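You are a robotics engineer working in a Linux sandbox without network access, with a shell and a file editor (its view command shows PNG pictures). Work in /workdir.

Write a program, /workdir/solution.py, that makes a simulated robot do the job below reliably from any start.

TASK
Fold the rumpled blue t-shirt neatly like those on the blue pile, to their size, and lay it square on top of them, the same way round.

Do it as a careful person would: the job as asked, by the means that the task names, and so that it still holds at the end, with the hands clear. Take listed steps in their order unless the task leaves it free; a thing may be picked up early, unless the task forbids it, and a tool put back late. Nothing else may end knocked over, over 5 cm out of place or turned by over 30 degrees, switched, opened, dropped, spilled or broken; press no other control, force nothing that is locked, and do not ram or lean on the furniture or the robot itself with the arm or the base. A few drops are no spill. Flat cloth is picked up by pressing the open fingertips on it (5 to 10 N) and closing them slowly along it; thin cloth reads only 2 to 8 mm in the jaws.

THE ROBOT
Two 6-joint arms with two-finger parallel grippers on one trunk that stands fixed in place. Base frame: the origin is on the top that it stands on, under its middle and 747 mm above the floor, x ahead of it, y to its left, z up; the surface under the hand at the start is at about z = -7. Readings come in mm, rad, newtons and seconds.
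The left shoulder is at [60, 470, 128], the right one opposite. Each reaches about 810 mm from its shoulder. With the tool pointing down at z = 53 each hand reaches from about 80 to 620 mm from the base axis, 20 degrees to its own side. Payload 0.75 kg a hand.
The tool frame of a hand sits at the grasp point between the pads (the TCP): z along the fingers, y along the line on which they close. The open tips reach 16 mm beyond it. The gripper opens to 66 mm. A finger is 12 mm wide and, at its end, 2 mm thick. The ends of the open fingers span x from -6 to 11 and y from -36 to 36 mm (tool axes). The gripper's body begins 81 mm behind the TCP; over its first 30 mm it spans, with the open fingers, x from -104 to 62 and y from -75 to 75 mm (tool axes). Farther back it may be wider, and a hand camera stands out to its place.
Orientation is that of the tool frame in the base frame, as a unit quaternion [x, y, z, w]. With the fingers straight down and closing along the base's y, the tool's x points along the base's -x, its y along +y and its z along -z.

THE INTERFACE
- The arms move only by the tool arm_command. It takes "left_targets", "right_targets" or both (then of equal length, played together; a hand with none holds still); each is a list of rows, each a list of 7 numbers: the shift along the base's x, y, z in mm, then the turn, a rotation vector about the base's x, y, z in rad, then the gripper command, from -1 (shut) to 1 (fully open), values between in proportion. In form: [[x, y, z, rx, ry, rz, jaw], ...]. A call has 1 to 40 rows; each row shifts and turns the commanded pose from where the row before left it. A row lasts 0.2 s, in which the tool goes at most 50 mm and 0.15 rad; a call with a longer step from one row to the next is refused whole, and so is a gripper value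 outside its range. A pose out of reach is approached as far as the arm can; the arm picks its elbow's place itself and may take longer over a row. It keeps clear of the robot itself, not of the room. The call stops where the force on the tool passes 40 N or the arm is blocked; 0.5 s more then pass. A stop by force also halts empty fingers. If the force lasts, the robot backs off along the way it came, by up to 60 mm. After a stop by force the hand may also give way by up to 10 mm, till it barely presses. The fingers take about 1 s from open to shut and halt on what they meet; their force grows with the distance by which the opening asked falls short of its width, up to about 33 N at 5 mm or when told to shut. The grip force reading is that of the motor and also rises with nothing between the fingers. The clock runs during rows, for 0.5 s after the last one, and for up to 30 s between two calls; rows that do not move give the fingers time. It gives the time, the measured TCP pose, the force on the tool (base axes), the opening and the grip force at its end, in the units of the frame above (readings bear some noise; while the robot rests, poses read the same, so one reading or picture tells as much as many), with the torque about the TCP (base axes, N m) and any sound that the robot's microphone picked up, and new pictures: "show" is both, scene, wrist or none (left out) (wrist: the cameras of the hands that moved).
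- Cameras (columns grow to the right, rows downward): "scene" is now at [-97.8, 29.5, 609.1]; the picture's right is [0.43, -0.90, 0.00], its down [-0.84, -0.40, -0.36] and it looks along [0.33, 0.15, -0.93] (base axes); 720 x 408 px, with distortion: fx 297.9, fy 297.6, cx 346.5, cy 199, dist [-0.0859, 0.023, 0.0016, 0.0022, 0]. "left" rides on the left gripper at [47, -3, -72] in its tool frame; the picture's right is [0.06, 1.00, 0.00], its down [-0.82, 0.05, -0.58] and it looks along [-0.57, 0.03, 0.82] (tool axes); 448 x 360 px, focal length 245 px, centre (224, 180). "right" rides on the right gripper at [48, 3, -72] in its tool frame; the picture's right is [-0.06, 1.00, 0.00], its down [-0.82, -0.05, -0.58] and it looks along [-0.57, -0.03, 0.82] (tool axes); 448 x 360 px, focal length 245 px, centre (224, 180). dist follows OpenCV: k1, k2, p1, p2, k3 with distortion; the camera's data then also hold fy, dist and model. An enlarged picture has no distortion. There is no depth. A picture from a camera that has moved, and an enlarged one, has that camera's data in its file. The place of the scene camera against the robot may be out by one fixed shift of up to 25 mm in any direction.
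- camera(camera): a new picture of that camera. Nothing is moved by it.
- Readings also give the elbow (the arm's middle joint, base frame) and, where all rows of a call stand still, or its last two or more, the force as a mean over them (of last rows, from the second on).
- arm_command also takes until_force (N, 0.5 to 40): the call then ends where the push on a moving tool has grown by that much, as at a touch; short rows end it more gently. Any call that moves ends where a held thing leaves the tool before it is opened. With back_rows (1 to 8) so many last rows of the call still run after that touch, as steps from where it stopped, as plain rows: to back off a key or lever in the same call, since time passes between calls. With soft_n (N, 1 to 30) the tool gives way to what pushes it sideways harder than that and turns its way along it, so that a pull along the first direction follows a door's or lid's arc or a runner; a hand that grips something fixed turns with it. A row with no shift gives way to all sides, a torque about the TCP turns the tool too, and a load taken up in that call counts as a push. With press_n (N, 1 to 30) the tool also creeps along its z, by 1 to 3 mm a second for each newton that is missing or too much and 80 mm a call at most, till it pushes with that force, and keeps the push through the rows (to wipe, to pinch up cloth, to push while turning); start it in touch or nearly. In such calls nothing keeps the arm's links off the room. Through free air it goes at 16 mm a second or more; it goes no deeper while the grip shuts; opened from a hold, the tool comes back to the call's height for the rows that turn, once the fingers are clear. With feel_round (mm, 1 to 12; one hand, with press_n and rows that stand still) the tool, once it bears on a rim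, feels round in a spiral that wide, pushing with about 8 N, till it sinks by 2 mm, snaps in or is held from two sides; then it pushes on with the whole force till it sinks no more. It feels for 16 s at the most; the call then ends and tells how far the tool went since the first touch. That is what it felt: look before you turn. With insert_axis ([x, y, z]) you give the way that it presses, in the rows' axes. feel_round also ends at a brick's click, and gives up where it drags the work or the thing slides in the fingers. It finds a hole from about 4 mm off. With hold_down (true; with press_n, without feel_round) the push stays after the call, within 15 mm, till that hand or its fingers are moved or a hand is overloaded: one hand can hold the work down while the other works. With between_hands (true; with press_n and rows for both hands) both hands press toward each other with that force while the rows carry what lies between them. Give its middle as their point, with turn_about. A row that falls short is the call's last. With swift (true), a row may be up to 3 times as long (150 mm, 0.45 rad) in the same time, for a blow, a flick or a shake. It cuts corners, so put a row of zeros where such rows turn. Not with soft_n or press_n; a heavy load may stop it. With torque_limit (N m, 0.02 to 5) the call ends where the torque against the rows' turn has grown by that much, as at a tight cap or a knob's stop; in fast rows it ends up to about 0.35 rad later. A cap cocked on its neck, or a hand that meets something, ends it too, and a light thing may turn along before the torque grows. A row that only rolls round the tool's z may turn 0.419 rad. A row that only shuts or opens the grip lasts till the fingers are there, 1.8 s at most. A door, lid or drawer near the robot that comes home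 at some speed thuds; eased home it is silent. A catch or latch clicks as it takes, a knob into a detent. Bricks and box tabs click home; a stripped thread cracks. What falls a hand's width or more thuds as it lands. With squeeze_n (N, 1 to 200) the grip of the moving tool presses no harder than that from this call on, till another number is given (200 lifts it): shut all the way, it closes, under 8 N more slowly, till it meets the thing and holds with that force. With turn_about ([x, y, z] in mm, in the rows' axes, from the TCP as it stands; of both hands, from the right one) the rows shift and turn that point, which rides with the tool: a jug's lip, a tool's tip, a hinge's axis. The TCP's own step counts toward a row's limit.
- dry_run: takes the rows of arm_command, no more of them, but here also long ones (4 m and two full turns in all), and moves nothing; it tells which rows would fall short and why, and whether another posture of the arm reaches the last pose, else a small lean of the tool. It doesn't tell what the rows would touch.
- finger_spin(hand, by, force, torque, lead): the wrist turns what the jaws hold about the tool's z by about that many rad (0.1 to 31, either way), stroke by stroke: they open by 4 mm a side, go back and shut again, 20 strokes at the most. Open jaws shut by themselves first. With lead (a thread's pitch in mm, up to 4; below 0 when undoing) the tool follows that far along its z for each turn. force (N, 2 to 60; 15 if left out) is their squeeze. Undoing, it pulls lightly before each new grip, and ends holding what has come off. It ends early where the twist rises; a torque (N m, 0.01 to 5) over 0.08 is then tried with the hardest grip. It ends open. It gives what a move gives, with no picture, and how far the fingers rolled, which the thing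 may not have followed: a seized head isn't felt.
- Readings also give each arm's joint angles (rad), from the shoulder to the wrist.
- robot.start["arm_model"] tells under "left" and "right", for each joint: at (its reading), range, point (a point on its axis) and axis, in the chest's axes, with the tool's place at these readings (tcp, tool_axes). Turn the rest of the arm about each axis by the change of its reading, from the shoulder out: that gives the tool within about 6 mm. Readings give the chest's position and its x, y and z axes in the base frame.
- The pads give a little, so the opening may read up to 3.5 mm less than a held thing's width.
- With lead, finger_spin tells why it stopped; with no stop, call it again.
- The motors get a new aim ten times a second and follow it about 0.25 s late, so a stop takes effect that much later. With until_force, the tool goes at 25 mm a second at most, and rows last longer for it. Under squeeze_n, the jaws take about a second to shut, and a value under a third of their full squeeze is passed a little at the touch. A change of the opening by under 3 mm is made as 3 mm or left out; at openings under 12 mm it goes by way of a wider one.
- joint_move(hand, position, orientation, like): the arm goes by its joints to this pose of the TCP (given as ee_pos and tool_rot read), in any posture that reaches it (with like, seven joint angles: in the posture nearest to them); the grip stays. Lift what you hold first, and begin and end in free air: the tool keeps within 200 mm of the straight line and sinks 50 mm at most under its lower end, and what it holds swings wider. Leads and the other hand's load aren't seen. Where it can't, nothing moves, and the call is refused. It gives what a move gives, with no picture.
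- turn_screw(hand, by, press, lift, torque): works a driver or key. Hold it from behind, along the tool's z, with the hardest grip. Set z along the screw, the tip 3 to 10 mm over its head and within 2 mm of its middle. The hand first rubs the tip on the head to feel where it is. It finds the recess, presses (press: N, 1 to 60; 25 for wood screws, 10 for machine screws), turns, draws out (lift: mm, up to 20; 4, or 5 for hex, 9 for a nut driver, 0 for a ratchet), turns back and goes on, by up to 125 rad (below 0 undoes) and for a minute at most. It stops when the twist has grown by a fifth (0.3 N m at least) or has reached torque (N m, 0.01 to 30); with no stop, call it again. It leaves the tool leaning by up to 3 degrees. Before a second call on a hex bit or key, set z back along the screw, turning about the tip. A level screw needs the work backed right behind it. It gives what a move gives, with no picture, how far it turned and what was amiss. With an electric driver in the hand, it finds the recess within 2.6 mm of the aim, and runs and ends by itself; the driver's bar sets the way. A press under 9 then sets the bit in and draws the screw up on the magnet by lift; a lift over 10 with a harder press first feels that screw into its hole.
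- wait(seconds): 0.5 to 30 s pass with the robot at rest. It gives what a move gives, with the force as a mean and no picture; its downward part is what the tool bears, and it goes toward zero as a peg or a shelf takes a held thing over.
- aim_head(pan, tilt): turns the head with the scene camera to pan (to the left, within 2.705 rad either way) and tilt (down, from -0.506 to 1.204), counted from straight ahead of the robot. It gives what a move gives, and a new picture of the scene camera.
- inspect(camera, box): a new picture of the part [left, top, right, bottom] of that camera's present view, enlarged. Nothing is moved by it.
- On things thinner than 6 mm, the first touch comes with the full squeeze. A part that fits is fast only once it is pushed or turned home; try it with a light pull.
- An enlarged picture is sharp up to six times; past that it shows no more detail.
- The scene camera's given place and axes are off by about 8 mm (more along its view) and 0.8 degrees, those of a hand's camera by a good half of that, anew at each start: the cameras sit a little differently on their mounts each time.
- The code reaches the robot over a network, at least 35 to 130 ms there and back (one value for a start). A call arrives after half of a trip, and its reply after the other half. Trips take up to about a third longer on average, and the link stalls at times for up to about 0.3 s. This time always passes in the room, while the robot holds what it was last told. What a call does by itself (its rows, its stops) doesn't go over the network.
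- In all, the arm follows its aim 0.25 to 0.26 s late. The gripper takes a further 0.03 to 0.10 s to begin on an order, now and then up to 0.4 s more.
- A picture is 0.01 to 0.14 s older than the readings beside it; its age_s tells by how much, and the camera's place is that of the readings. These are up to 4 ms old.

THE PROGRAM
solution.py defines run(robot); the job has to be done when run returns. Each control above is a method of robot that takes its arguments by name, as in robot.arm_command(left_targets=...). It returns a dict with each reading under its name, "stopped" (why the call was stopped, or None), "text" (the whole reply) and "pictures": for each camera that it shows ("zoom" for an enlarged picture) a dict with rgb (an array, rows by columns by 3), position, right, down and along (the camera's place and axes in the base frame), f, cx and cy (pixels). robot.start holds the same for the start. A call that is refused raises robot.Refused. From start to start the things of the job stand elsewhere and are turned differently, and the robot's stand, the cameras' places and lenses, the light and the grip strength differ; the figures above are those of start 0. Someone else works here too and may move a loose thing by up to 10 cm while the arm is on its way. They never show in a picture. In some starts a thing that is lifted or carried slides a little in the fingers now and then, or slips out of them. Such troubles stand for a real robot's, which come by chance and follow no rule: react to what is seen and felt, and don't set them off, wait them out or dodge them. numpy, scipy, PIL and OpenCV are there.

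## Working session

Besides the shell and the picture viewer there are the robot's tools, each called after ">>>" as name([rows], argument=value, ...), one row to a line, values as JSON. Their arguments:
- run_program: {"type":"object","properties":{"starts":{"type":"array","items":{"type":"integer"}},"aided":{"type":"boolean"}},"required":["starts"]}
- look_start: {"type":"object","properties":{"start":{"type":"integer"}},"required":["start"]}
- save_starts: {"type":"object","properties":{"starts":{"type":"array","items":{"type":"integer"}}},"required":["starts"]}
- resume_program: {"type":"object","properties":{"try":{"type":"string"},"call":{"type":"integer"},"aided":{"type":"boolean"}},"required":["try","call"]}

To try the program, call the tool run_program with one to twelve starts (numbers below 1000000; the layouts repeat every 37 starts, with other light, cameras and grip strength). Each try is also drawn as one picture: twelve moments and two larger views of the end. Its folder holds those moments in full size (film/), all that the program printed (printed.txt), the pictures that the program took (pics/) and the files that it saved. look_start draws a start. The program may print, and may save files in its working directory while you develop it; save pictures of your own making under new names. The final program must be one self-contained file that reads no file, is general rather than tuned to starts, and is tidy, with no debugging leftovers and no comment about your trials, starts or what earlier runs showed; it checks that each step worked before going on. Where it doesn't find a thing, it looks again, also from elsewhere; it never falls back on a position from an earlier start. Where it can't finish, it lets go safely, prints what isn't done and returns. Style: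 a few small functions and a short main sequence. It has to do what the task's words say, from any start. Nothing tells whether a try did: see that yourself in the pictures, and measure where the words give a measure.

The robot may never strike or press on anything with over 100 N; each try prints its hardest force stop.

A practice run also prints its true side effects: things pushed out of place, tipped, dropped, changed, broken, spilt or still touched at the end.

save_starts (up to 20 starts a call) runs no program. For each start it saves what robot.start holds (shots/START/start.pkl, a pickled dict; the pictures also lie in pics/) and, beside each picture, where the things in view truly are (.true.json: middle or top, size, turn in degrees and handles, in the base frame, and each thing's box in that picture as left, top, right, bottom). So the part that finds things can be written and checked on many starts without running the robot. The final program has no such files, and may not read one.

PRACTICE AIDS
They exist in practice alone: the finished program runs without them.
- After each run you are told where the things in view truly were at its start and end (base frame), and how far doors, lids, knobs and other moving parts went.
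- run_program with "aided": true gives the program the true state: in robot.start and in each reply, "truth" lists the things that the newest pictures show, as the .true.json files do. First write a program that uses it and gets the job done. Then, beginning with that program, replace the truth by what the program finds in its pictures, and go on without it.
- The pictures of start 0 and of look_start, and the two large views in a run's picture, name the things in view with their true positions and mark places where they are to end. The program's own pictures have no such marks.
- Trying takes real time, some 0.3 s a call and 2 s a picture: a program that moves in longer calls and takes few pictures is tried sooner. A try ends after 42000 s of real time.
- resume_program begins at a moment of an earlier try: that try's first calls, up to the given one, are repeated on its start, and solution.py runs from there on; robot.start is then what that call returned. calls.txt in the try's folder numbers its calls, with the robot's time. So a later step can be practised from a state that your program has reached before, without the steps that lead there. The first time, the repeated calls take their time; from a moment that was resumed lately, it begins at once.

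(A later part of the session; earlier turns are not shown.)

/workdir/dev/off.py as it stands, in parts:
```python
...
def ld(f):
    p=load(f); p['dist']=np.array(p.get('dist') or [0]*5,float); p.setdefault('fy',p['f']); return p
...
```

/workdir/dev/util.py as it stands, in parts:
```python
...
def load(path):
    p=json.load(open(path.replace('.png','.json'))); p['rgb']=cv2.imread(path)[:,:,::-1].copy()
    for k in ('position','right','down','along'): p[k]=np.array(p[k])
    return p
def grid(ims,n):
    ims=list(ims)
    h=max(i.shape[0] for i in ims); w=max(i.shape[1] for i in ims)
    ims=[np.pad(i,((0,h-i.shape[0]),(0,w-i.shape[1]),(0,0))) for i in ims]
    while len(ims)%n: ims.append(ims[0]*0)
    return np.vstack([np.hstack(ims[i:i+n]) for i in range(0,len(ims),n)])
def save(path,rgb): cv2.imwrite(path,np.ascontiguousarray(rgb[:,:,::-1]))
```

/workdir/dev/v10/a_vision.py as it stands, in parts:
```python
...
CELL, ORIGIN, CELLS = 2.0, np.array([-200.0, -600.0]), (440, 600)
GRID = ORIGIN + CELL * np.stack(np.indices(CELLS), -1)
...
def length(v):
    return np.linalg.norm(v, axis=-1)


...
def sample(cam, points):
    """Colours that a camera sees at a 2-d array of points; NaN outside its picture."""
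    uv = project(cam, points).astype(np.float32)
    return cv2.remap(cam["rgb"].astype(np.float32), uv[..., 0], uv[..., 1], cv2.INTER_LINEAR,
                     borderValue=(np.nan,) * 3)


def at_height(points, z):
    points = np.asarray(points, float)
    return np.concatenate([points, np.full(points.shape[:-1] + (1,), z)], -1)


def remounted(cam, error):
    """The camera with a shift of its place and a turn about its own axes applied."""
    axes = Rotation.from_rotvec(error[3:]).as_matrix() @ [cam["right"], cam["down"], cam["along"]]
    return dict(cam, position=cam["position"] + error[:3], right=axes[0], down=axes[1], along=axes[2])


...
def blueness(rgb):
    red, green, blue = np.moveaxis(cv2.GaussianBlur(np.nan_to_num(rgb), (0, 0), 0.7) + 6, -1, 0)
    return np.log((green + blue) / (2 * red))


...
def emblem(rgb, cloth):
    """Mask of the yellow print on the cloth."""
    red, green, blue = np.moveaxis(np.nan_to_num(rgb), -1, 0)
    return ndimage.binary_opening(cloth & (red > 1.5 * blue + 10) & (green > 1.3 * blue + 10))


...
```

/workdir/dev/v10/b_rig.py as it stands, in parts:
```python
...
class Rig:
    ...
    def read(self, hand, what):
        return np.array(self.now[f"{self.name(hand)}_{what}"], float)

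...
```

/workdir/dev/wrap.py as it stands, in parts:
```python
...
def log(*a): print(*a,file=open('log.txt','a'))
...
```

```bash
cd /workdir && cat src/e_fold.py dev/j4.py dev/wrap.py dev/mk.py
```

```text
# ---------------------------------------------------------------- folding and stacking

SHOULDERS = 55  # how far below its collar the folded shirt is carried


class Folded:
    """The partly folded shirt, in a frame that is turned with it: its outline and its bounds."""

    def __init__(self, rig, thick, turn=None):
        _, mask = shirt_view(rig, thick)
        points, edge = GRID[mask], outline(mask)
        if turn is None:
            turns = np.r_[-30:30:0.5]
            ahead = edge @ unit(turns)
            turn = turns[np.exp(-((ahead - np.percentile(ahead, 92, axis=0)) / 5) ** 2).sum(0).argmax()]
        self.turn, self.points, self.edge = turn, turned(points, -turn), turned(edge, -turn)
        (self.near, self.right), (self.far, self.left) = np.percentile(self.points, [1, 99], axis=0) + [[-2], [2]]
        self.right = self.edge[:, 1].min()

    def place(self, x, y):
        return turned([x, y], self.turn)

    def sides(self, y):
        """Where the near and the far side lie around a y."""
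        return np.percentile(self.points[np.abs(self.points[:, 1] - y) < 35, 0], [1, 99]) + [-2, 2]

    def corners(self, end, depth):
        """Points near the far and the near corner of the left (1) or the right (-1) end, so far in from that end."""
        near, far = self.sides(self.left - 30 if end > 0 else self.right + 55)
        return np.array([[x, end * (max(end * self.edge[np.abs(self.edge[:, 0] - x) < 5, 1]) - depth)]
                         for x in (far - 15, near + 17)])

    def gripped(self, grips):
        return turned([grips[h][0] for h in HANDS], -self.turn)

    def sighted(self, rig, hand, guess, spread):
        """How far the outline has shifted, as a hand's camera sees it past the hem in its fingers."""
        cam, tip = rig.hand_view(hand), rig.tip(hand)
        view, eye = sample(cam, at_height(GRID, rig.table + 2)), cam["position"]
        passing = eye[:2] + (GRID - eye[:2]) * (eye[2] - tip[2]) / (eye[2] - rig.table)
        free = ndimage.binary_erosion(np.isfinite(view[..., 0]), iterations=2) & (length(GRID - tip[:2]) < 130)
        free &= ((passing - tip[:2]) @ unit(self.turn + 90) < -18) & (rig.room(GRID) > 10)
        cloth = blueness(view) > np.percentile(blueness(np.float32(cam["rgb"])), [5, 85]).mean()
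        seen = turned(GRID[free & cloth & ndimage.binary_dilation(free & ~cloth)], -self.turn)
        shifts = guess + np.mgrid[-1:1:41j, -1:1:41j].reshape(2, -1).T * spread
        off = cKDTree(self.edge).query(seen - shifts[:, None])[0]
        return shifts[np.argmax(np.exp(-(off / 3) ** 2).sum(1) - 5 * (length(shifts - guess) / spread) ** 2)]


def carried(grips, shifts, heights, lean=0, toward=0):
    """The stage with the hands shifted from their grips, and their fingers leaning toward a direction."""
    shifts, heights = np.broadcast_to(shifts, (2, 2)), np.broadcast_to(heights, 2)
    return {h: ([*(grips[h][0] + v), z], grips[h][1], lean * unit(toward - grips[h][1])[1])
            for h, v, z in zip(HANDS, shifts, heights)}


def eased(hand, point, heading):
    """The nearest heading that a wrist can take at a point."""
    bearing = angle(point - SHOULDER[hand][:2])
    return np.clip(heading, bearing - 156, bearing + 156)


def fold_side(rig):
    """Pull the near sleeve flat and fold the near side in to the width of the pile."""
    shirt = Folded(rig, 8)
    tips = np.array([shirt.edge[np.argmax(shirt.edge @ [-1, 1])] - [0, 16],
                     shirt.edge[np.argmax(shirt.edge @ [-1, -0.4])]])
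    grips = rig.pinch({h: nip(rig, h, shirt.place(*tip), shirt.turn + 180) for h, tip in zip(HANDS, tips)}, EDGE)
    tips = shirt.gripped(grips) - [4, 0]
    flat = [shirt.far - FOLD[0] - SLEEVE[0] + 10, shirt.right + NECK[1] - SLEEVE[1] - 5]
    pull = np.clip(flat - tips[1], [-50, -35], 0)
    grips[R] = grips[R][0] + shirt.place(*pull), grips[R][1] - 0.4 * pull[1]
    widths = rig.pile.width - np.array([14, 10])
    back = np.clip(28 - rig.room(shirt.place(shirt.far, -100)), 0, 30)
    ways = 2 * ([shirt.sides(y)[1] - x for x, y in tips] - widths - [0, pull[0]]) - [25, 30]

    def stage(part):
        return carried(grips, np.outer(part * ways - back, unit(shirt.turn)),
                       rig.table + 14 + (15 + 0.3 * ways) * np.sin(np.pi * part), 30 * part, shirt.turn + 180)
    rig.move(stage(0), step=15)
    ways += 2 * (back + np.clip(Folded(rig, 8, shirt.turn).far - shirt.far, -30 - back, 0))
    rig.move(*map(stage, np.linspace(0.2, 1, 5)), step=25)
    now = Folded(rig, 8)
    ways += np.clip(2 * ([np.ptp(now.sides(y)) for y in (now.left - 30, now.right + 100)] - widths), 0, 60)
    rig.move(stage(1), step=15)
    rig.release(HANDS)
    rig.park()


def fold_half(rig):
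    """Draw the strip within reach of both hands and fold its hem up, to the length of the pile."""
    strip = Folded(rig, 10)
    rig.pitch[R] = 30
    grips = rig.pinch({h: (p, rig.stance(h, p, [strip.turn]), strip.turn - 90)
                       for h, p in zip(HANDS, turned(strip.corners(1, 4), strip.turn))}, EDGE)
    hem, shoulders = strip.gripped(grips), strip.corners(-1, 0)
    upper = hem[:, 1].mean() - 24 - strip.right - rig.pile.length
    draw = min(rig.pile.side - 30, 70) - strip.place(strip.near, strip.right + rig.pile.length)[1]
    shift = np.array([0, max(draw, 0)])

    def stage(y, z):
        return carried(grips, strip.place(*(shift + [np.mean(shoulders - hem, axis=0)[0] - 7, y])), rig.table + z)
    rig.move(carried(grips, strip.place(0, -45), rig.table + 110), stage(-60, 150),
             stage(-20 - upper, 150), stage(-20 - 1.6 * upper, 100), stage(-2 * upper, 45), step=25)
    shift = np.mean([strip.sighted(rig, h, shift, 40) for h in HANDS], axis=0)
    rig.settle(stage(-20 - 2 * upper, 26))
    rig.release(HANDS, dict.fromkeys(HANDS, strip.turn - 90))
    rig.park()
    return Folded(rig, 16, strip.turn)


def stack(rig, shirt):
    """Take the folded shirt by both sides near its collar, turn it over, and lay it on the pile, fold first."""
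    pile = rig.pile = Pile(rig, rig.pile.top)
    swing = wrap(pile.collar - shirt.turn - 90)
    sense = np.sign(swing)
    near, far = shirt.sides(shirt.right + SHOULDERS + 10)
    middle, half = shirt.place((near + far) / 2, shirt.right + SHOULDERS), (far - near) / 2 - 19
    depth = shirt.left - shirt.right - SHOULDERS
    headings = {L: shirt.turn - 90, R: shirt.turn - 90 * sense}

    def grips(place, swung=0, over=0):
        found = {}
        for h in HANDS:
            inward = shirt.turn + 90 + 90 * sense * OUT[h] + swung * swing
            point = place - half * unit(inward)
            found[h] = point, eased(h, point, headings[h] + swung * swing - 180 * over * sense * OUT[h]), inward
        return found

    def stage(place, z, lean, swung=1, over=1):
        return {h: ([*point, pile.top + z], heading, *(lean * unit(inward - heading)[::-1]))
                for h, (point, heading, inward) in grips(place, swung, over).items()}

    def above(back, z):
        return stage(pile.middle + ((depth - SHOULDERS) / 2 - back) * unit(pile.collar), z, 45)
    rig.pitch = {L: 20, R: 0}
    rig.pinch(grips(middle), ALL_LAYERS)
    clear, free = middle + shirt.place(0, 70), np.array([240, 20])
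    rig.move(stage(middle + shirt.place(0, 30), 20, 10, 0, 0), stage(clear, 130, 15, 0, 0),
             stage(free, depth + 30, 25, 0.5, 0), stage(free, depth + 30, 50, 1, 0), step=30)
    peek(rig)
    rig.move(*[stage(free, depth + 30, 50, 1, over) for over in (0.25, 0.5, 0.75, 1)])
    peek(rig)
    rig.move(above(depth + 12, depth + 35), step=25)
    rig.move(above(depth + 12, depth - 12), step=12)
    rig.move(*[above(back * depth, z * depth) for back, z in ((0.72, 0.82), (0.45, 0.63), (0.22, 0.38))], step=20)
    peek(rig)
    rig.settle(above(0, 18))
    peek(rig)
    rig.release(HANDS, {h: inward + 180 for h, (_, _, inward) in grips(free, 1).items()})
    rig.park()
STEPS=6
def job(rig):
    for k in range(3):
        try:
            if rig.pile is None: survey(rig)
            open_out(rig)
            log('== fold_side'); fold_side(rig)
            log('== fold_half'); p=fold_half(rig)
            log('== stack'); stack(rig,p)
            return rig.pile.offset(rig)
        except Setback as e:
            log('SETBACK',e)
            if rig.now['time']>170: return


# ================================================================ DEV ONLY
import time as _time, sys as _sys, traceback as _tb, pickle as _pk
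_T0=_time.time(); _N=[0]
def log(*a): print(*a,file=open('log.txt','a'))
def _where():
    f=_sys._getframe(2); n=[]
    while f and f.f_code.co_name not in('run','job'):
        if f.f_code.co_name[0] not in '_<': n.append(f.f_code.co_name)
        f=f.f_back
    return '.'.join([x for x in n[::-1] if x!='follow'][-3:])
def _state(s,hands=()):
    r=s.now; t=[t for t in r.get('truth') or [] if 'own_corners' in t]
    I=lambda v:str(np.round(v).astype(int).tolist()).replace(' ','')
    return ' '.join([f"#{_N[0]} t{r['time']} r{_time.time()-_T0:.0f} {(r['stopped'] or '')[:80]}"]+[f"|{h[0]} {I(s.tip(h))} h{s.heading(h):.0f} t{np.degrees(np.arccos(np.clip(-s.rot(h).apply([0,0,1])[2],-1,1))):.0f} F{I(s.read(h,'force')*s.mirror)} g{s.read(h,'finger_gap')}" for h in hands]+[' T'+I(np.array(t[0]['own_corners']+[t[0]['neck']])*s.mirror) if t else ''])
class _Count:
    def __init__(s,r): s._r=r
    def __getattr__(s,k):
        v=getattr(s._r,k)
        if k in('start','Refused'): return v
        def f(**kw): _N[0]+=1; return v(**kw)
        return f
_play=Rig.play
def _p(s,rows,**o):
    t0=s.now['time']; _play(s,rows,**o); log(_where(),_state(s,rows))
    n=len(list(rows.values())[0])
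    if s.now['time']-t0<.2*n+.2: log('SHORT',_N[0],n,__import__('re').findall(r'row \d+: ([^;]*; short by [\d.]*)',s.now['text'])[:1])
    t=[t for t in s.now.get('truth') or [] if 'yaw' in t and 'folded' in t['name'] and 'own_corners' not in t]
    if t:
        t=max(t,key=lambda t:t['centre'][2]); p=np.r_[t['centre'],t['yaw']]
        if p[2]>38: _top[1]=dict(centre=list(map(float,t['centre'])),yaw=float(t['yaw']))
        if p[2]>38 and abs(p-_top.setdefault(0,p)).max()>2: log('PILE MOVED',_N[0],_where(),p-_top[0]); _top[0]=p
_top={}
Rig.play=_p
def _save(name,im): cv2.imwrite(f'v{_N[0]:03d}_{name}.png',np.ascontiguousarray(np.nan_to_num(im).clip(0,255).astype(np.uint8)[:,:,::-1]))
_last={}
def _px(p): return (int(CELLS[1]-1-round((p[1]-ORIGIN[1])/CELL)),int(CELLS[0]-1-round((p[0]-ORIGIN[0])/CELL)))
def _flush(): cv2.imwrite(_last['name'],_last['im'][70:410,110:570,::-1])
_sv=shirt_view
def shirt_view(rig,*a,**k):
    view,mask=_sv(rig,*a,**k); im=np.ascontiguousarray(np.nan_to_num(view).astype(np.uint8)[::-1,::-1])
    np.savez_compressed(f'm{_N[0]:03d}.npz',mask=mask,view=np.nan_to_num(view).astype(np.uint8))
    for x in range(-100,600,100):
        for y in range(-500,400,100): cv2.drawMarker(im,_px((x,y)),(255,255,0) if x*y else (255,255,255),0,3)
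    _last.update(im=im,name=f'v{_N[0]:03d}_top.png'); _flush(); return view,mask
def mark(pts,col=(255,0,255)):
    for p in np.reshape(pts,(-1,2)): cv2.circle(_last['im'],_px(p),1,col,-1)
    _flush()
_press=Rig.press
def _pr(s,places,opening,*a,**k):
    if _last:
        for h,(p,hd,*_) in places.items():
            d=unit(hd+90)*opening/2; cv2.line(_last['im'],_px(p-d),_px(p+d),(255,0,0) if h==R else (0,255,0),1)
        _flush()
    return _press(s,places,opening,*a,**k)
Rig.press=_pr
_init=Shirt.__init__
def _i(s,*a,**k):
    _init(s,*a,**k); log('shirt',round(s.match,2),s.pose.round(),round(s.misfit,1),'up' if s.face_up else 'down',s.area)
    for p in s.pose[:2]+turned(RIM[::2],s.pose[2]): cv2.circle(_last['im'],_px(p),0,(255,0,255),-1)
    _flush()
Shirt.__init__=_i
_nh=next_hold
def next_hold(rig,shirt):
    r=_nh(rig,shirt); log('HOLD spots',[shirt.spot(rig.tip(h)[:2]).round().tolist() for h in HANDS],'->',r and (r[0].tolist(),list(r[1]))); return r
_fi=Folded.__init__
def _f(s,*a,**k):
    _fi(s,*a,**k); log('FOLDED turn',s.turn,'near,far,right,left',np.round([s.near,s.far,s.right,s.left]),'size',round(s.far-s.near),round(s.left-s.right))
Folded.__init__=_f
def wr(rig,tag=''):
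    for h in HANDS: _save(f'w{h[0]}',rig.robot.camera(camera=rig.name(h))['pictures'][rig.name(h)]['rgb'])
def peek(rig):
    c=(rig.tip(L)+rig.tip(R))/2; cam=rig.look([c+[a,b,z] for a in(-130,130) for b in(-130,130) for z in(0,60-c[2])]); im=cam['rgb']; _save('wp',cv2.resize(im,(260,260),interpolation=cv2.INTER_AREA))
_hv=Rig.hand_view
def _h(s,h): _last['cam']=_hv(s,h); return _last['cam']
Rig.hand_view=_h
_si=Folded.sighted
def _s(s,rig,h,g,*a):
    r=_si(s,rig,h,g,*a); log('SIGHT',h[0],(r-g).round()); (x,y),hh,n=rig.tip(h)[:2],100,260
    t=np.linspace(hh,-hh,n); im=np.nan_to_num(sample(_last['cam'],at_height(np.stack(np.meshgrid(x+t,y+t,indexing='ij'),-1),rig.table+2))); im=np.ascontiguousarray(im.astype(np.uint8))
    cv2.polylines(im,[np.int32((hh-(turned(s.edge+r,s.turn)-[x,y]))[:,::-1]*n/2/hh)],True,(255,0,0),1); _save(f'w{h[0]}',im); return r
Folded.sighted=_s
_of=Pile.offset
def _o(s,*a):
    r=_of(s,*a); log('OFFSET',None if r is None else r.round()); log('TRUEPILE',_top.get(1)); return r
Pile.offset=_o
_survey=survey
def survey(rig):
    _survey(rig); p=rig.pile
    log('survey',rig.mirror[1],np.round(rig.edge,2),'pile',p.middle.round(),round(p.collar,1),round(p.width),round(p.length),round(p.top,1),'table',round(rig.table,1))
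    _pk.dump({k:(dict(v.__dict__,shadow=np.packbits(v.shadow)) if k=='pile' else v) for k,v in rig.__dict__.items() if k not in('robot','now','scene','opening')},open('state.pkl','wb'))
def resumed(robot,state,n):
    import zlib,base64
    rig=Rig(robot); st=_pk.loads(zlib.decompress(base64.b64decode(state))); _N[0]=n
    p=Pile.__new__(Pile); p.__dict__=st['pile']; p.shadow=np.unpackbits(p.shadow)[:CELLS[0]*CELLS[1]].reshape(CELLS)>0; st['pile']=p; rig.__dict__.update(st)
    open('state.pkl','wb').write(zlib.decompress(base64.b64decode(state)))
    rig.aim(1.15); rig.opening={h:0 if rig.read(h,'finger_gap')<18 else float(rig.read(h,'finger_gap')) for h in HANDS}
    return rig
STATE=None
def run(robot):
    robot=_Count(robot)
    try:
        rig=resumed(robot,*STATE) if STATE else Rig(robot)
        job(rig)
    except Exception as e:
        log('FAILED',_tb.format_exc()[-700:] if not isinstance(e,Setback) else e)
# usage: mk.py dev/jN.py [run call]  -> solution.py = src/[a-y]_*.py + dev/wrap.py + job (+ saved survey state for resuming)
import sys,glob,zlib,base64
s=''.join(open(f).read() for f in sorted(glob.glob('src/[a-y]_*.py')))+open('dev/wrap.py').read()+open(sys.argv[1]).read()
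if len(sys.argv)>2: s+='\nSTATE=(%r,%d)\n'%(base64.b64encode(zlib.compress(open(f'runs/{sys.argv[2]}/state.pkl','rb').read())),int(sys.argv[3]))
compile(s,'s','exec'); open('solution.py','w').write(s)
```

```bash
cd /workdir && cat dev/lg.sh dev/sum.sh dev/nips.py dev/fake.py dev/sub.py dev/res.py; ls runs | tail -20
```

```text
# usage: lg.sh run from to [T]
awk -v a=$2 -v b=$3 'match($0,/#[0-9]+ /){n=substr($0,RSTART+1,RLENGTH-2)+0} n>=a&&n<=b' runs/$1/log.txt | sed 's/ t[0-9.]* r[0-9]* / /; s/^[a-z_]*\.\([a-z_]*\.\)/\1/; s/  */ /g' | if [ -z "$4" ]; then sed 's/ T\[.*//'; else cat; fi | cut -c1-230
for d in runs/$1_*; do echo; echo "--- ${d:5} $(grep -o '#[0-9]* t[0-9.]* r[0-9]*' $d/log.txt | tail -1)"; grep -v '^[a-z_.]* #[0-9]* t[0-9.]* r[0-9]*  |' $d/log.txt | grep -v '^==\|^TRUEP\|^survey [-1]' | cut -c1-${2:-150} | sed 's/\.0\([],]\|$\)/\1/g; s/np.float64//g; s/, /,/g; s/  */ /g; s/near,far,right,left.*size//; s/HOLD spots//; s/.right./R/; s/.left./L/; s/FOLDED turn/F/; s/\. / /g; s/\.\]/]/g; s/^shirt \([0-9.]*\) \[.* \([-0-9]*\)\]/\1 a\2/; s/\[\[-*91,20\],\[-*106,382\]\]/TURN/; s/\[\[-*152,0\],\[-*106,382\]\]/F1/; s/\[\[-*152,0\],\[-*253,327\]\]/D/; s/\[\[-*253,327\],\[-*253,327\]\]/S/' | tr '\n' ';'; done; echo
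# usage: nips.py 'NNN_*' : gap readings of all pinches by step
import sys,glob,re
for d in sorted(sum([glob.glob('runs/'+a) for a in sys.argv[1:]],[])):
    o=[]
    for l in open(d+'/log.txt'):
        m=re.match(r'(\w+)\.pinch\.grip #(\d+)',l)
        if m: o.append({'take_tip':'T','open_out':'O','fold_side':'S','fold_half':'H','stack':'K'}.get(m[1],m[1])+'/'.join(re.findall(r' g([\d.]+)',l)))
    print(d[5:].replace('_start',':'),' '.join(o))
# kinematic smoke test of the motion code: python3 dev/fake.py [pilex piley collar E]
exec(open('dev/off.py').read())
import pickle
a=[float(v) for v in sys.argv[1:5] if v!='-q'] or [176,163,186,420]
POSES=[]
class Fake:
    def __init__(s):
        s.start={'time':0,'stopped':None}
        for h in HANDS: s.start.update({h+'_ee_pos':np.array([300,480*OUT[h],240.]),h+'_tool_rot':[0,1,0,0],h+'_finger_gap':40})
        s.n=dict(s.start)
    def arm_command(s,**k):
        out=[]
        for h in HANDS:
            rows=k.get(h+'_targets') or []
            for r in rows:
                assert length(r[:3])<=50 and length(r[3:6])<=.15,r
                s.n[h+'_ee_pos']=s.n[h+'_ee_pos']+r[:3]; s.n[h+'_tool_rot']=(Rotation.from_rotvec(r[3:6])*Rotation.from_quat(s.n[h+'_tool_rot'])).as_quat(); s.n[h+'_finger_gap']=max(33*(r[6]+1),5)
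            n=len(rows) or 0
        return dict(s.n)
rig=Rig(Fake()); rig.edge=(a[3],0.0)
P=Pile.__new__(Pile); P.__dict__=dict(top=58,middle=np.array(a[:2]),width=189,length=229,collar=wrap(a[2]),side=a[1]-100,shadow=GRID[...,0]>1e9); rig.pile=P
Pile.offset=lambda *k:None
Pile=lambda *k:P
_poses=Rig.poses
def poses(s,stage):
    r=_poses(s,stage); POSES.append(r); t=[]
    for h,(p,q) in r.items():
        z=q.apply([0,0,1]); o=s.options(h,*stage[h]); i=np.argmin((o[0]*q.inv()).magnitude())
        e=(q*DOWN.inv()).as_euler('ZXY',degrees=True)
        t.append(f"{h[0]} {p.round().astype(int).tolist()} h{e[0]:.0f} r{e[1]:.0f} p{-e[2]:.0f} c{o[1][i]:.0f}")
    if '-q' not in sys.argv: print('  ',' | '.join(t))
    return r
Rig.poses=poses
def poly(pts):
    m=np.zeros(CELLS,np.uint8); cv2.fillPoly(m,[np.int32([px(p) for p in pts])],1); return m>0
M=[]
Folded.sighted=lambda s,rig,h,g,sp:np.array(g)+([-15,0] if sp>40 else 0)
wr=peek=lambda *a:0
def shirt_view(rig,*k): return None,(M.pop(0) if len(M)>1 else M[0])
X=min(a[3]-18,372); Y=min(a[1]-95-55,70)+20
def rect(x0,x1,y0,y1): return poly([[x0,y0],[x1,y0],[x1,y1],[x0,y1]])
M[:]=[poly([[X-95+min(u,95),Y-v] for u,v in RIM]),rect(X-170,X,Y-418,Y)]
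print('fold_side'); fold_side(rig)
F=min(P.side-30,70); BITE=30
M[:]=[rect(X-170,X,Y-418,Y),rect(X-177,X-7,F-220,F)]
print('fold_half'); p=fold_half(rig)
print('stack'); stack(rig,p)
print('lay'); rig.opening={L:0,R:0}
for sp,hg in ((370,CORNERED),): lay_out(rig,sp,hg)
take_tip=lambda *a:0; print('trail'); trail(rig,L)
def sub(p,*pairs):
    s=open(p).read()
    for a,b in zip(pairs[::2],pairs[1::2]):
        assert a in s,(p,a); s=s.replace(a,b)
    open(p,'w').write(s)
def func(p,name,new):
    """replace a top-level def/class or a method"""
    import re
    s=open(p).read(); m=re.search(r'^( *)(def|class) '+name+r'\b',s,re.M); ind=len(m.group(1))
    e=re.search(r'\n\n+(?= {0,%d}\S)'%ind,s[m.end():]); end=m.end()+e.start() if e else len(s.rstrip('\n'))
    open(p,'w').write(s[:m.start()]+new.strip('\n')+s[end:])
# usage: res.py px run... -> packet (top view) and result on the pile
exec(open('dev/off.py').read())
import pickle
a,b=[],[]; n=int(sys.argv[1])
for d in sorted(sum([glob.glob('runs/'+x) for x in sys.argv[2:]],[])):
    s=open(d+'/log.txt').read()
    if 'stack.park' not in s: continue
    st=pickle.load(open(d+'/state.pkl','rb')); P=st['pile']
    cam=remounted(ld(sorted(glob.glob(d+'/pics/*_zoom.png'))[-1]),st['error']); cam.update({k:cam[k]*st['mirror'] for k in("position","right","down","along")})
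    h=150; t=np.linspace(-h,h,n); g=P['middle']+turned(np.stack(np.meshgrid(t,t,indexing='ij'),-1),P['collar'])
    im=np.ascontiguousarray((255*(np.nan_to_num(sample(cam,at_height(g,P['top']+16)))/255)**.8).astype(np.uint8))
    cv2.rectangle(im,*[tuple(int((h+q*v)*n/2/h) for v in(94.5,114.5)) for q in(-1,1)],(255,0,0),1)
    cv2.putText(im,d[5:].replace('_start',':'),(3,12),0,0.4,(255,255,255),1); b.append(im)
    fs=[f for f in sorted(glob.glob(d+'/m*.npz'))]
    if fs:
        z=np.load(fs[-1]); c=np.argwhere(z['mask']).mean(0).astype(int)
        a.append(cv2.resize(z['view'][c[0]-75:c[0]+75,c[1]-75:c[1]+75][::-1,::-1],(n,n),interpolation=cv2.INTER_CUBIC))
k=min(len(b),1500//n)
save('tmp/a.png',grid(b+(a if '-p' in sys.argv else []),k))
044_start43
044_start45
044_start46
044_start58
044_start60
045_start39
045_start41
045_start42
045_start43
045_start45
045_start46
045_start58
045_start60
046_start39
046_start40
046_start41
046_start42
046_start43
046_start45
046_start60
```

```bash
cd /workdir && grep -h "pinch\|SETBACK" runs/046_start43/log.txt | cut -c1-150 | sed 's/ T\[.*//; s/ r[0-9]* / /' | head -70
```

```text
pinch.press.move #13 t21.1  |r [39,-108,48] h68 t4 F[0,2,3] g40.0 
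pinch.press.settle #14 t22.3  |r [37,-107,5] h69 t3 F[0,1,4] g40.0 
pinch.press.grip #15 t23.9  |r [37,-105,-6] h69 t3 F[-1,1,17] g40.2 
pinch.press.grip #16 t25.6  |r [37,-105,-6] h69 t3 F[0,0,12] g40.0 
take_tip.pinch.grip #17 t26.9  |r [38,-106,-6] h69 t3 F[0,3,6] g0.0 
take_tip.pinch.shift #18 t27.8  |r [38,-113,15] h69 t4 F[0,0,-5] g14.0 
pinch.press.settle #19 t29.2  |r [38,-104,10] h69 t31 F[-2,7,-2] g48.1 
pinch.press.grip #20 t30.8  |r [38,-101,4] h69 t32 F[0,-1,7] g47.6 
take_tip.pinch.grip #21 t32.6  |r [37,-102,2] h69 t32 F[1,-3,3] g1.6 
take_tip.pinch.shift #22 t33.5  |r [37,-107,22] h70 t31 F[0,-1,-6] g1.4 
pinch.press.move #30 t54.0  |l [200,-8,48] h173 t4 F[1,-1,3] g40.0 
pinch.press.settle #31 t55.2  |l [199,-8,9] h172 t3 F[1,-1,3] g40.0 
pinch.press.grip #32 t56.8  |l [199,-9,-3] h172 t4 F[0,-2,12] g40.0 
pinch.press.grip #33 t58.4  |l [199,-9,-3] h172 t4 F[1,-1,11] g40.0 
take_tip.pinch.grip #34 t59.8  |l [197,-12,-3] h172 t4 F[-1,0,12] g3.0 
take_tip.pinch.shift #35 t60.6  |l [194,-1,4] h172 t2 F[-1,-1,-5] g2.8 
pinch.press.move #42 t77.9  |r [102,-112,56] h40 t2 F[0,2,3] g40.2 
pinch.press.settle #43 t79.3  |r [100,-113,6] h40 t1 F[0,1,4] g40.2 
pinch.press.grip #44 t81.4  |r [101,-110,-5] h40 t1 F[0,-1,20] g39.6 
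pinch.press.grip #45 t83.0  |r [101,-111,-5] h40 t0 F[0,0,10] g39.1 
open_out.pinch.grip #46 t85.0  |r [101,-112,-6] h40 t0 F[-1,0,7] g3.0 
open_out.pinch.shift #47 t85.8  |r [100,-120,13] h40 t2 F[0,0,-6] g2.8 
pinch.press.move #54 t106.1  |l [131,-1,69] h-82 t3 F[1,-1,4] g40.5 |r [155,-352,55] h97 t6 F[0,0,4] g40.0 
pinch.press.settle #55 t107.5  |l [126,0,18] h-82 t1 F[2,-2,3] g40.5 |r [154,-353,24] h97 t8 F[0,1,6] g40.0 
pinch.press.grip #56 t109.1  |l [126,0,2] h-82 t1 F[0,-2,3] g40.5 |r [154,-353,17] h97 t8 F[1,0,5] g40.0 
pinch.press.grip #57 t110.7  |l [126,-2,-3] h-82 t1 F[0,-2,15] g40.2 |r [154,-353,11] h97 t8 F[1,0,5] g40.0 
open_out.pinch.grip #58 t116.3  |l [125,-2,-3] h-82 t1 F[-1,-2,13] g4.4 |r [154,-353,10] h97 t8 F[-1,-1,6] g0.0 
open_out.pinch.shift #59 t117.6  |r [151,-358,40] h97 t9 F[0,1,-8] g14.0 
pinch.press.settle #60 t118.8  |r [157,-351,12] h97 t13 F[2,0,5] g48.1 
pinch.press.grip #61 t120.4  |r [157,-350,5] h97 t13 F[1,0,5] g48.1 
open_out.pinch.grip #62 t121.8  |r [157,-350,5] h97 t13 F[0,0,5] g0.0 
open_out.pinch.shift #63 t123.2  |r [156,-355,34] h97 t14 F[0,2,-8] g14.0 
pinch.press.settle #64 t124.5 stopped in row 3 (right hand): the arm was blocked (arm near the robot's body);  |r [153,-352,21] h97 t6 F[2,1,-8] 
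pinch.press.grip #65 t125.9  |r [156,-348,21] h98 t5 F[1,0,4] g55.7 
open_out.pinch.grip #66 t127.3  |r [156,-348,21] h98 t5 F[0,0,6] g0.0 
open_out.pinch.shift #67 t128.6  |r [153,-354,50] h97 t6 F[0,2,-6] g14.0 
pinch.press.settle #68 t129.8  |r [156,-350,20] h97 t8 F[0,-1,5] g66.0 
pinch.press.grip #69 t131.4  |r [157,-350,13] h97 t8 F[1,-1,5] g66.0 
open_out.pinch.grip #70 t133.0  |r [157,-350,13] h97 t8 F[-1,0,6] g0.0 
open_out.pinch.shift #71 t134.3  |r [155,-355,41] h97 t9 F[0,2,-7] g14.0 
SETBACK the fingers did not catch the cloth
pinch.press.move #79 t151.5  |r [284,-64,52] h121 t3 F[1,0,4] g40.0 
pinch.press.settle #80 t152.7  |r [277,-61,15] h122 t3 F[2,1,4] g40.0 
pinch.press.grip #81 t154.3  |r [277,-61,-2] h122 t3 F[0,1,4] g40.0 
pinch.press.grip #82 t155.9  |r [278,-61,-7] h122 t3 F[-1,-2,18] g40.7 
take_tip.pinch.grip #83 t157.3  |r [279,-59,-7] h122 t4 F[-1,-3,12] g0.0 
take_tip.pinch.shift #84 t158.1  |r [274,-67,0] h122 t2 F[1,0,-6] g14.0 
pinch.press.settle #85 t159.1  |r [282,-59,15] h122 t16 F[4,10,-2] g48.1 
pinch.press.grip #86 t160.7  |r [283,-56,12] h122 t18 F[1,1,2] g48.1 
take_tip.pinch.grip #87 t162.1  |r [283,-57,11] h122 t18 F[2,3,2] g0.0 
take_tip.pinch.shift #88 t163.4  |r [279,-61,30] h122 t16 F[0,0,-7] g14.0 
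pinch.press.settle #89 t164.6  |r [303,-45,30] h122 t4 F[-5,-10,0] g48.1 
pinch.press.grip #90 t166.2  |r [304,-43,17] h122 t4 F[0,2,3] g48.1 
pinch.press.grip #91 t167.8  |r [304,-43,0] h122 t4 F[1,2,3] g48.1 
pinch.press.grip #92 t169.4  |r [305,-43,-6] h122 t4 F[0,1,18] g48.8 
take_tip.pinch.grip #93 t170.9  |r [299,-43,-9] h122 t3 F[-7,-6,14] g0.0 
take_tip.pinch.shift #94 t172.2  |r [300,-48,-1] h122 t2 F[-1,0,-6] g14.0 
pinch.press.settle #95 t173.5  |r [312,-43,11] h122 t9 F[6,11,-2] g55.7 
pinch.press.grip #96 t175.1  |r [312,-41,7] h122 t10 F[4,6,1] g55.7 
take_tip.pinch.grip #97 t176.7  |r [312,-40,6] h122 t11 F[2,5,1] g0.0 
take_tip.pinch.shift #98 t178.0  |r [310,-43,27] h122 t9 F[0,-1,-6] g14.0 
SETBACK the fingers did not catch the cloth
```

```bash
cd /workdir && cat dev/off.py && cat > dev/embl.py <<'EOF'
exec(open('dev/off.py').read())
import pickle
o=[]
for d in sorted(glob.glob('runs/046_*')):
    s=open(d+'/log.txt').read()
    if 'stack.park' not in s: continue
    st=pickle.load(open(d+'/state.pkl','rb')); P=st['pile']
    zs=sorted(glob.glob(d+'/pics/*_zoom.png'))
    for f,z in ((zs[1],0),(zs[-1],24)):
        cam=remounted(ld(f),st['error']); cam.update({k:cam[k]*st['mirror'] for k in("position","right","down","along")})
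        v=sample(cam,at_height(GRID,P['top']+z)); cl=ndimage.binary_fill_holes(blueness(v)>st['blue']); e=emblem(v,cl&(length(GRID-P['middle'])<150))
        c=((P['middle']-ORIGIN)/CELL).astype(int); im=np.nan_to_num(v)[c[0]-80:c[0]+80,c[1]-80:c[1]+80]
        print(d,z,e.sum()*4,emblem(v,length(GRID-P['middle'])<90).sum()*4,np.isnan(im[...,0]).mean().round(2), v[e].mean(0).round() if e.any() else None)
        o.append(cv2.resize(im[::-1,::-1].astype(np.uint8),(240,240)))
save('tmp/a.png',grid(o[::2]+o[1::2],4))
EOF
python3 dev/embl.py
```

```text
# offline helpers: exec(open('dev/off.py').read())
import sys,glob,json,os
sys.path.insert(0,'/workdir')
from dev.util import load,grid,save
if os.path.exists('tmp/a.png'): os.remove('tmp/a.png')
for f in sorted(glob.glob('src/[a-y]_*.py')): exec(open(f).read())
def ld(f):
    p=load(f); p['dist']=np.array(p.get('dist') or [0]*5,float); p.setdefault('fy',p['f']); return p
def px(p): return tuple(((np.asarray(p[:2])-ORIGIN)/CELL).round().astype(int)[::-1].tolist())
runs/046_start39 0 2900 2900 0.0 [211. 177.  94.]
runs/046_start39 24 2828 2828 0.0 [205. 173.  94.]
runs/046_start40 0 3152 3152 0.0 [218. 164.  65.]
runs/046_start40 24 3044 3044 0.0 [203. 153.  63.]
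runs/046_start45 0 3252 3252 0.0 [237. 186.  86.]
runs/046_start45 24 0 3348 0.0 None
runs/046_start60 0 2876 2876 0.0 [183. 136.  72.]
runs/046_start60 24 0 2584 0.0 None
```

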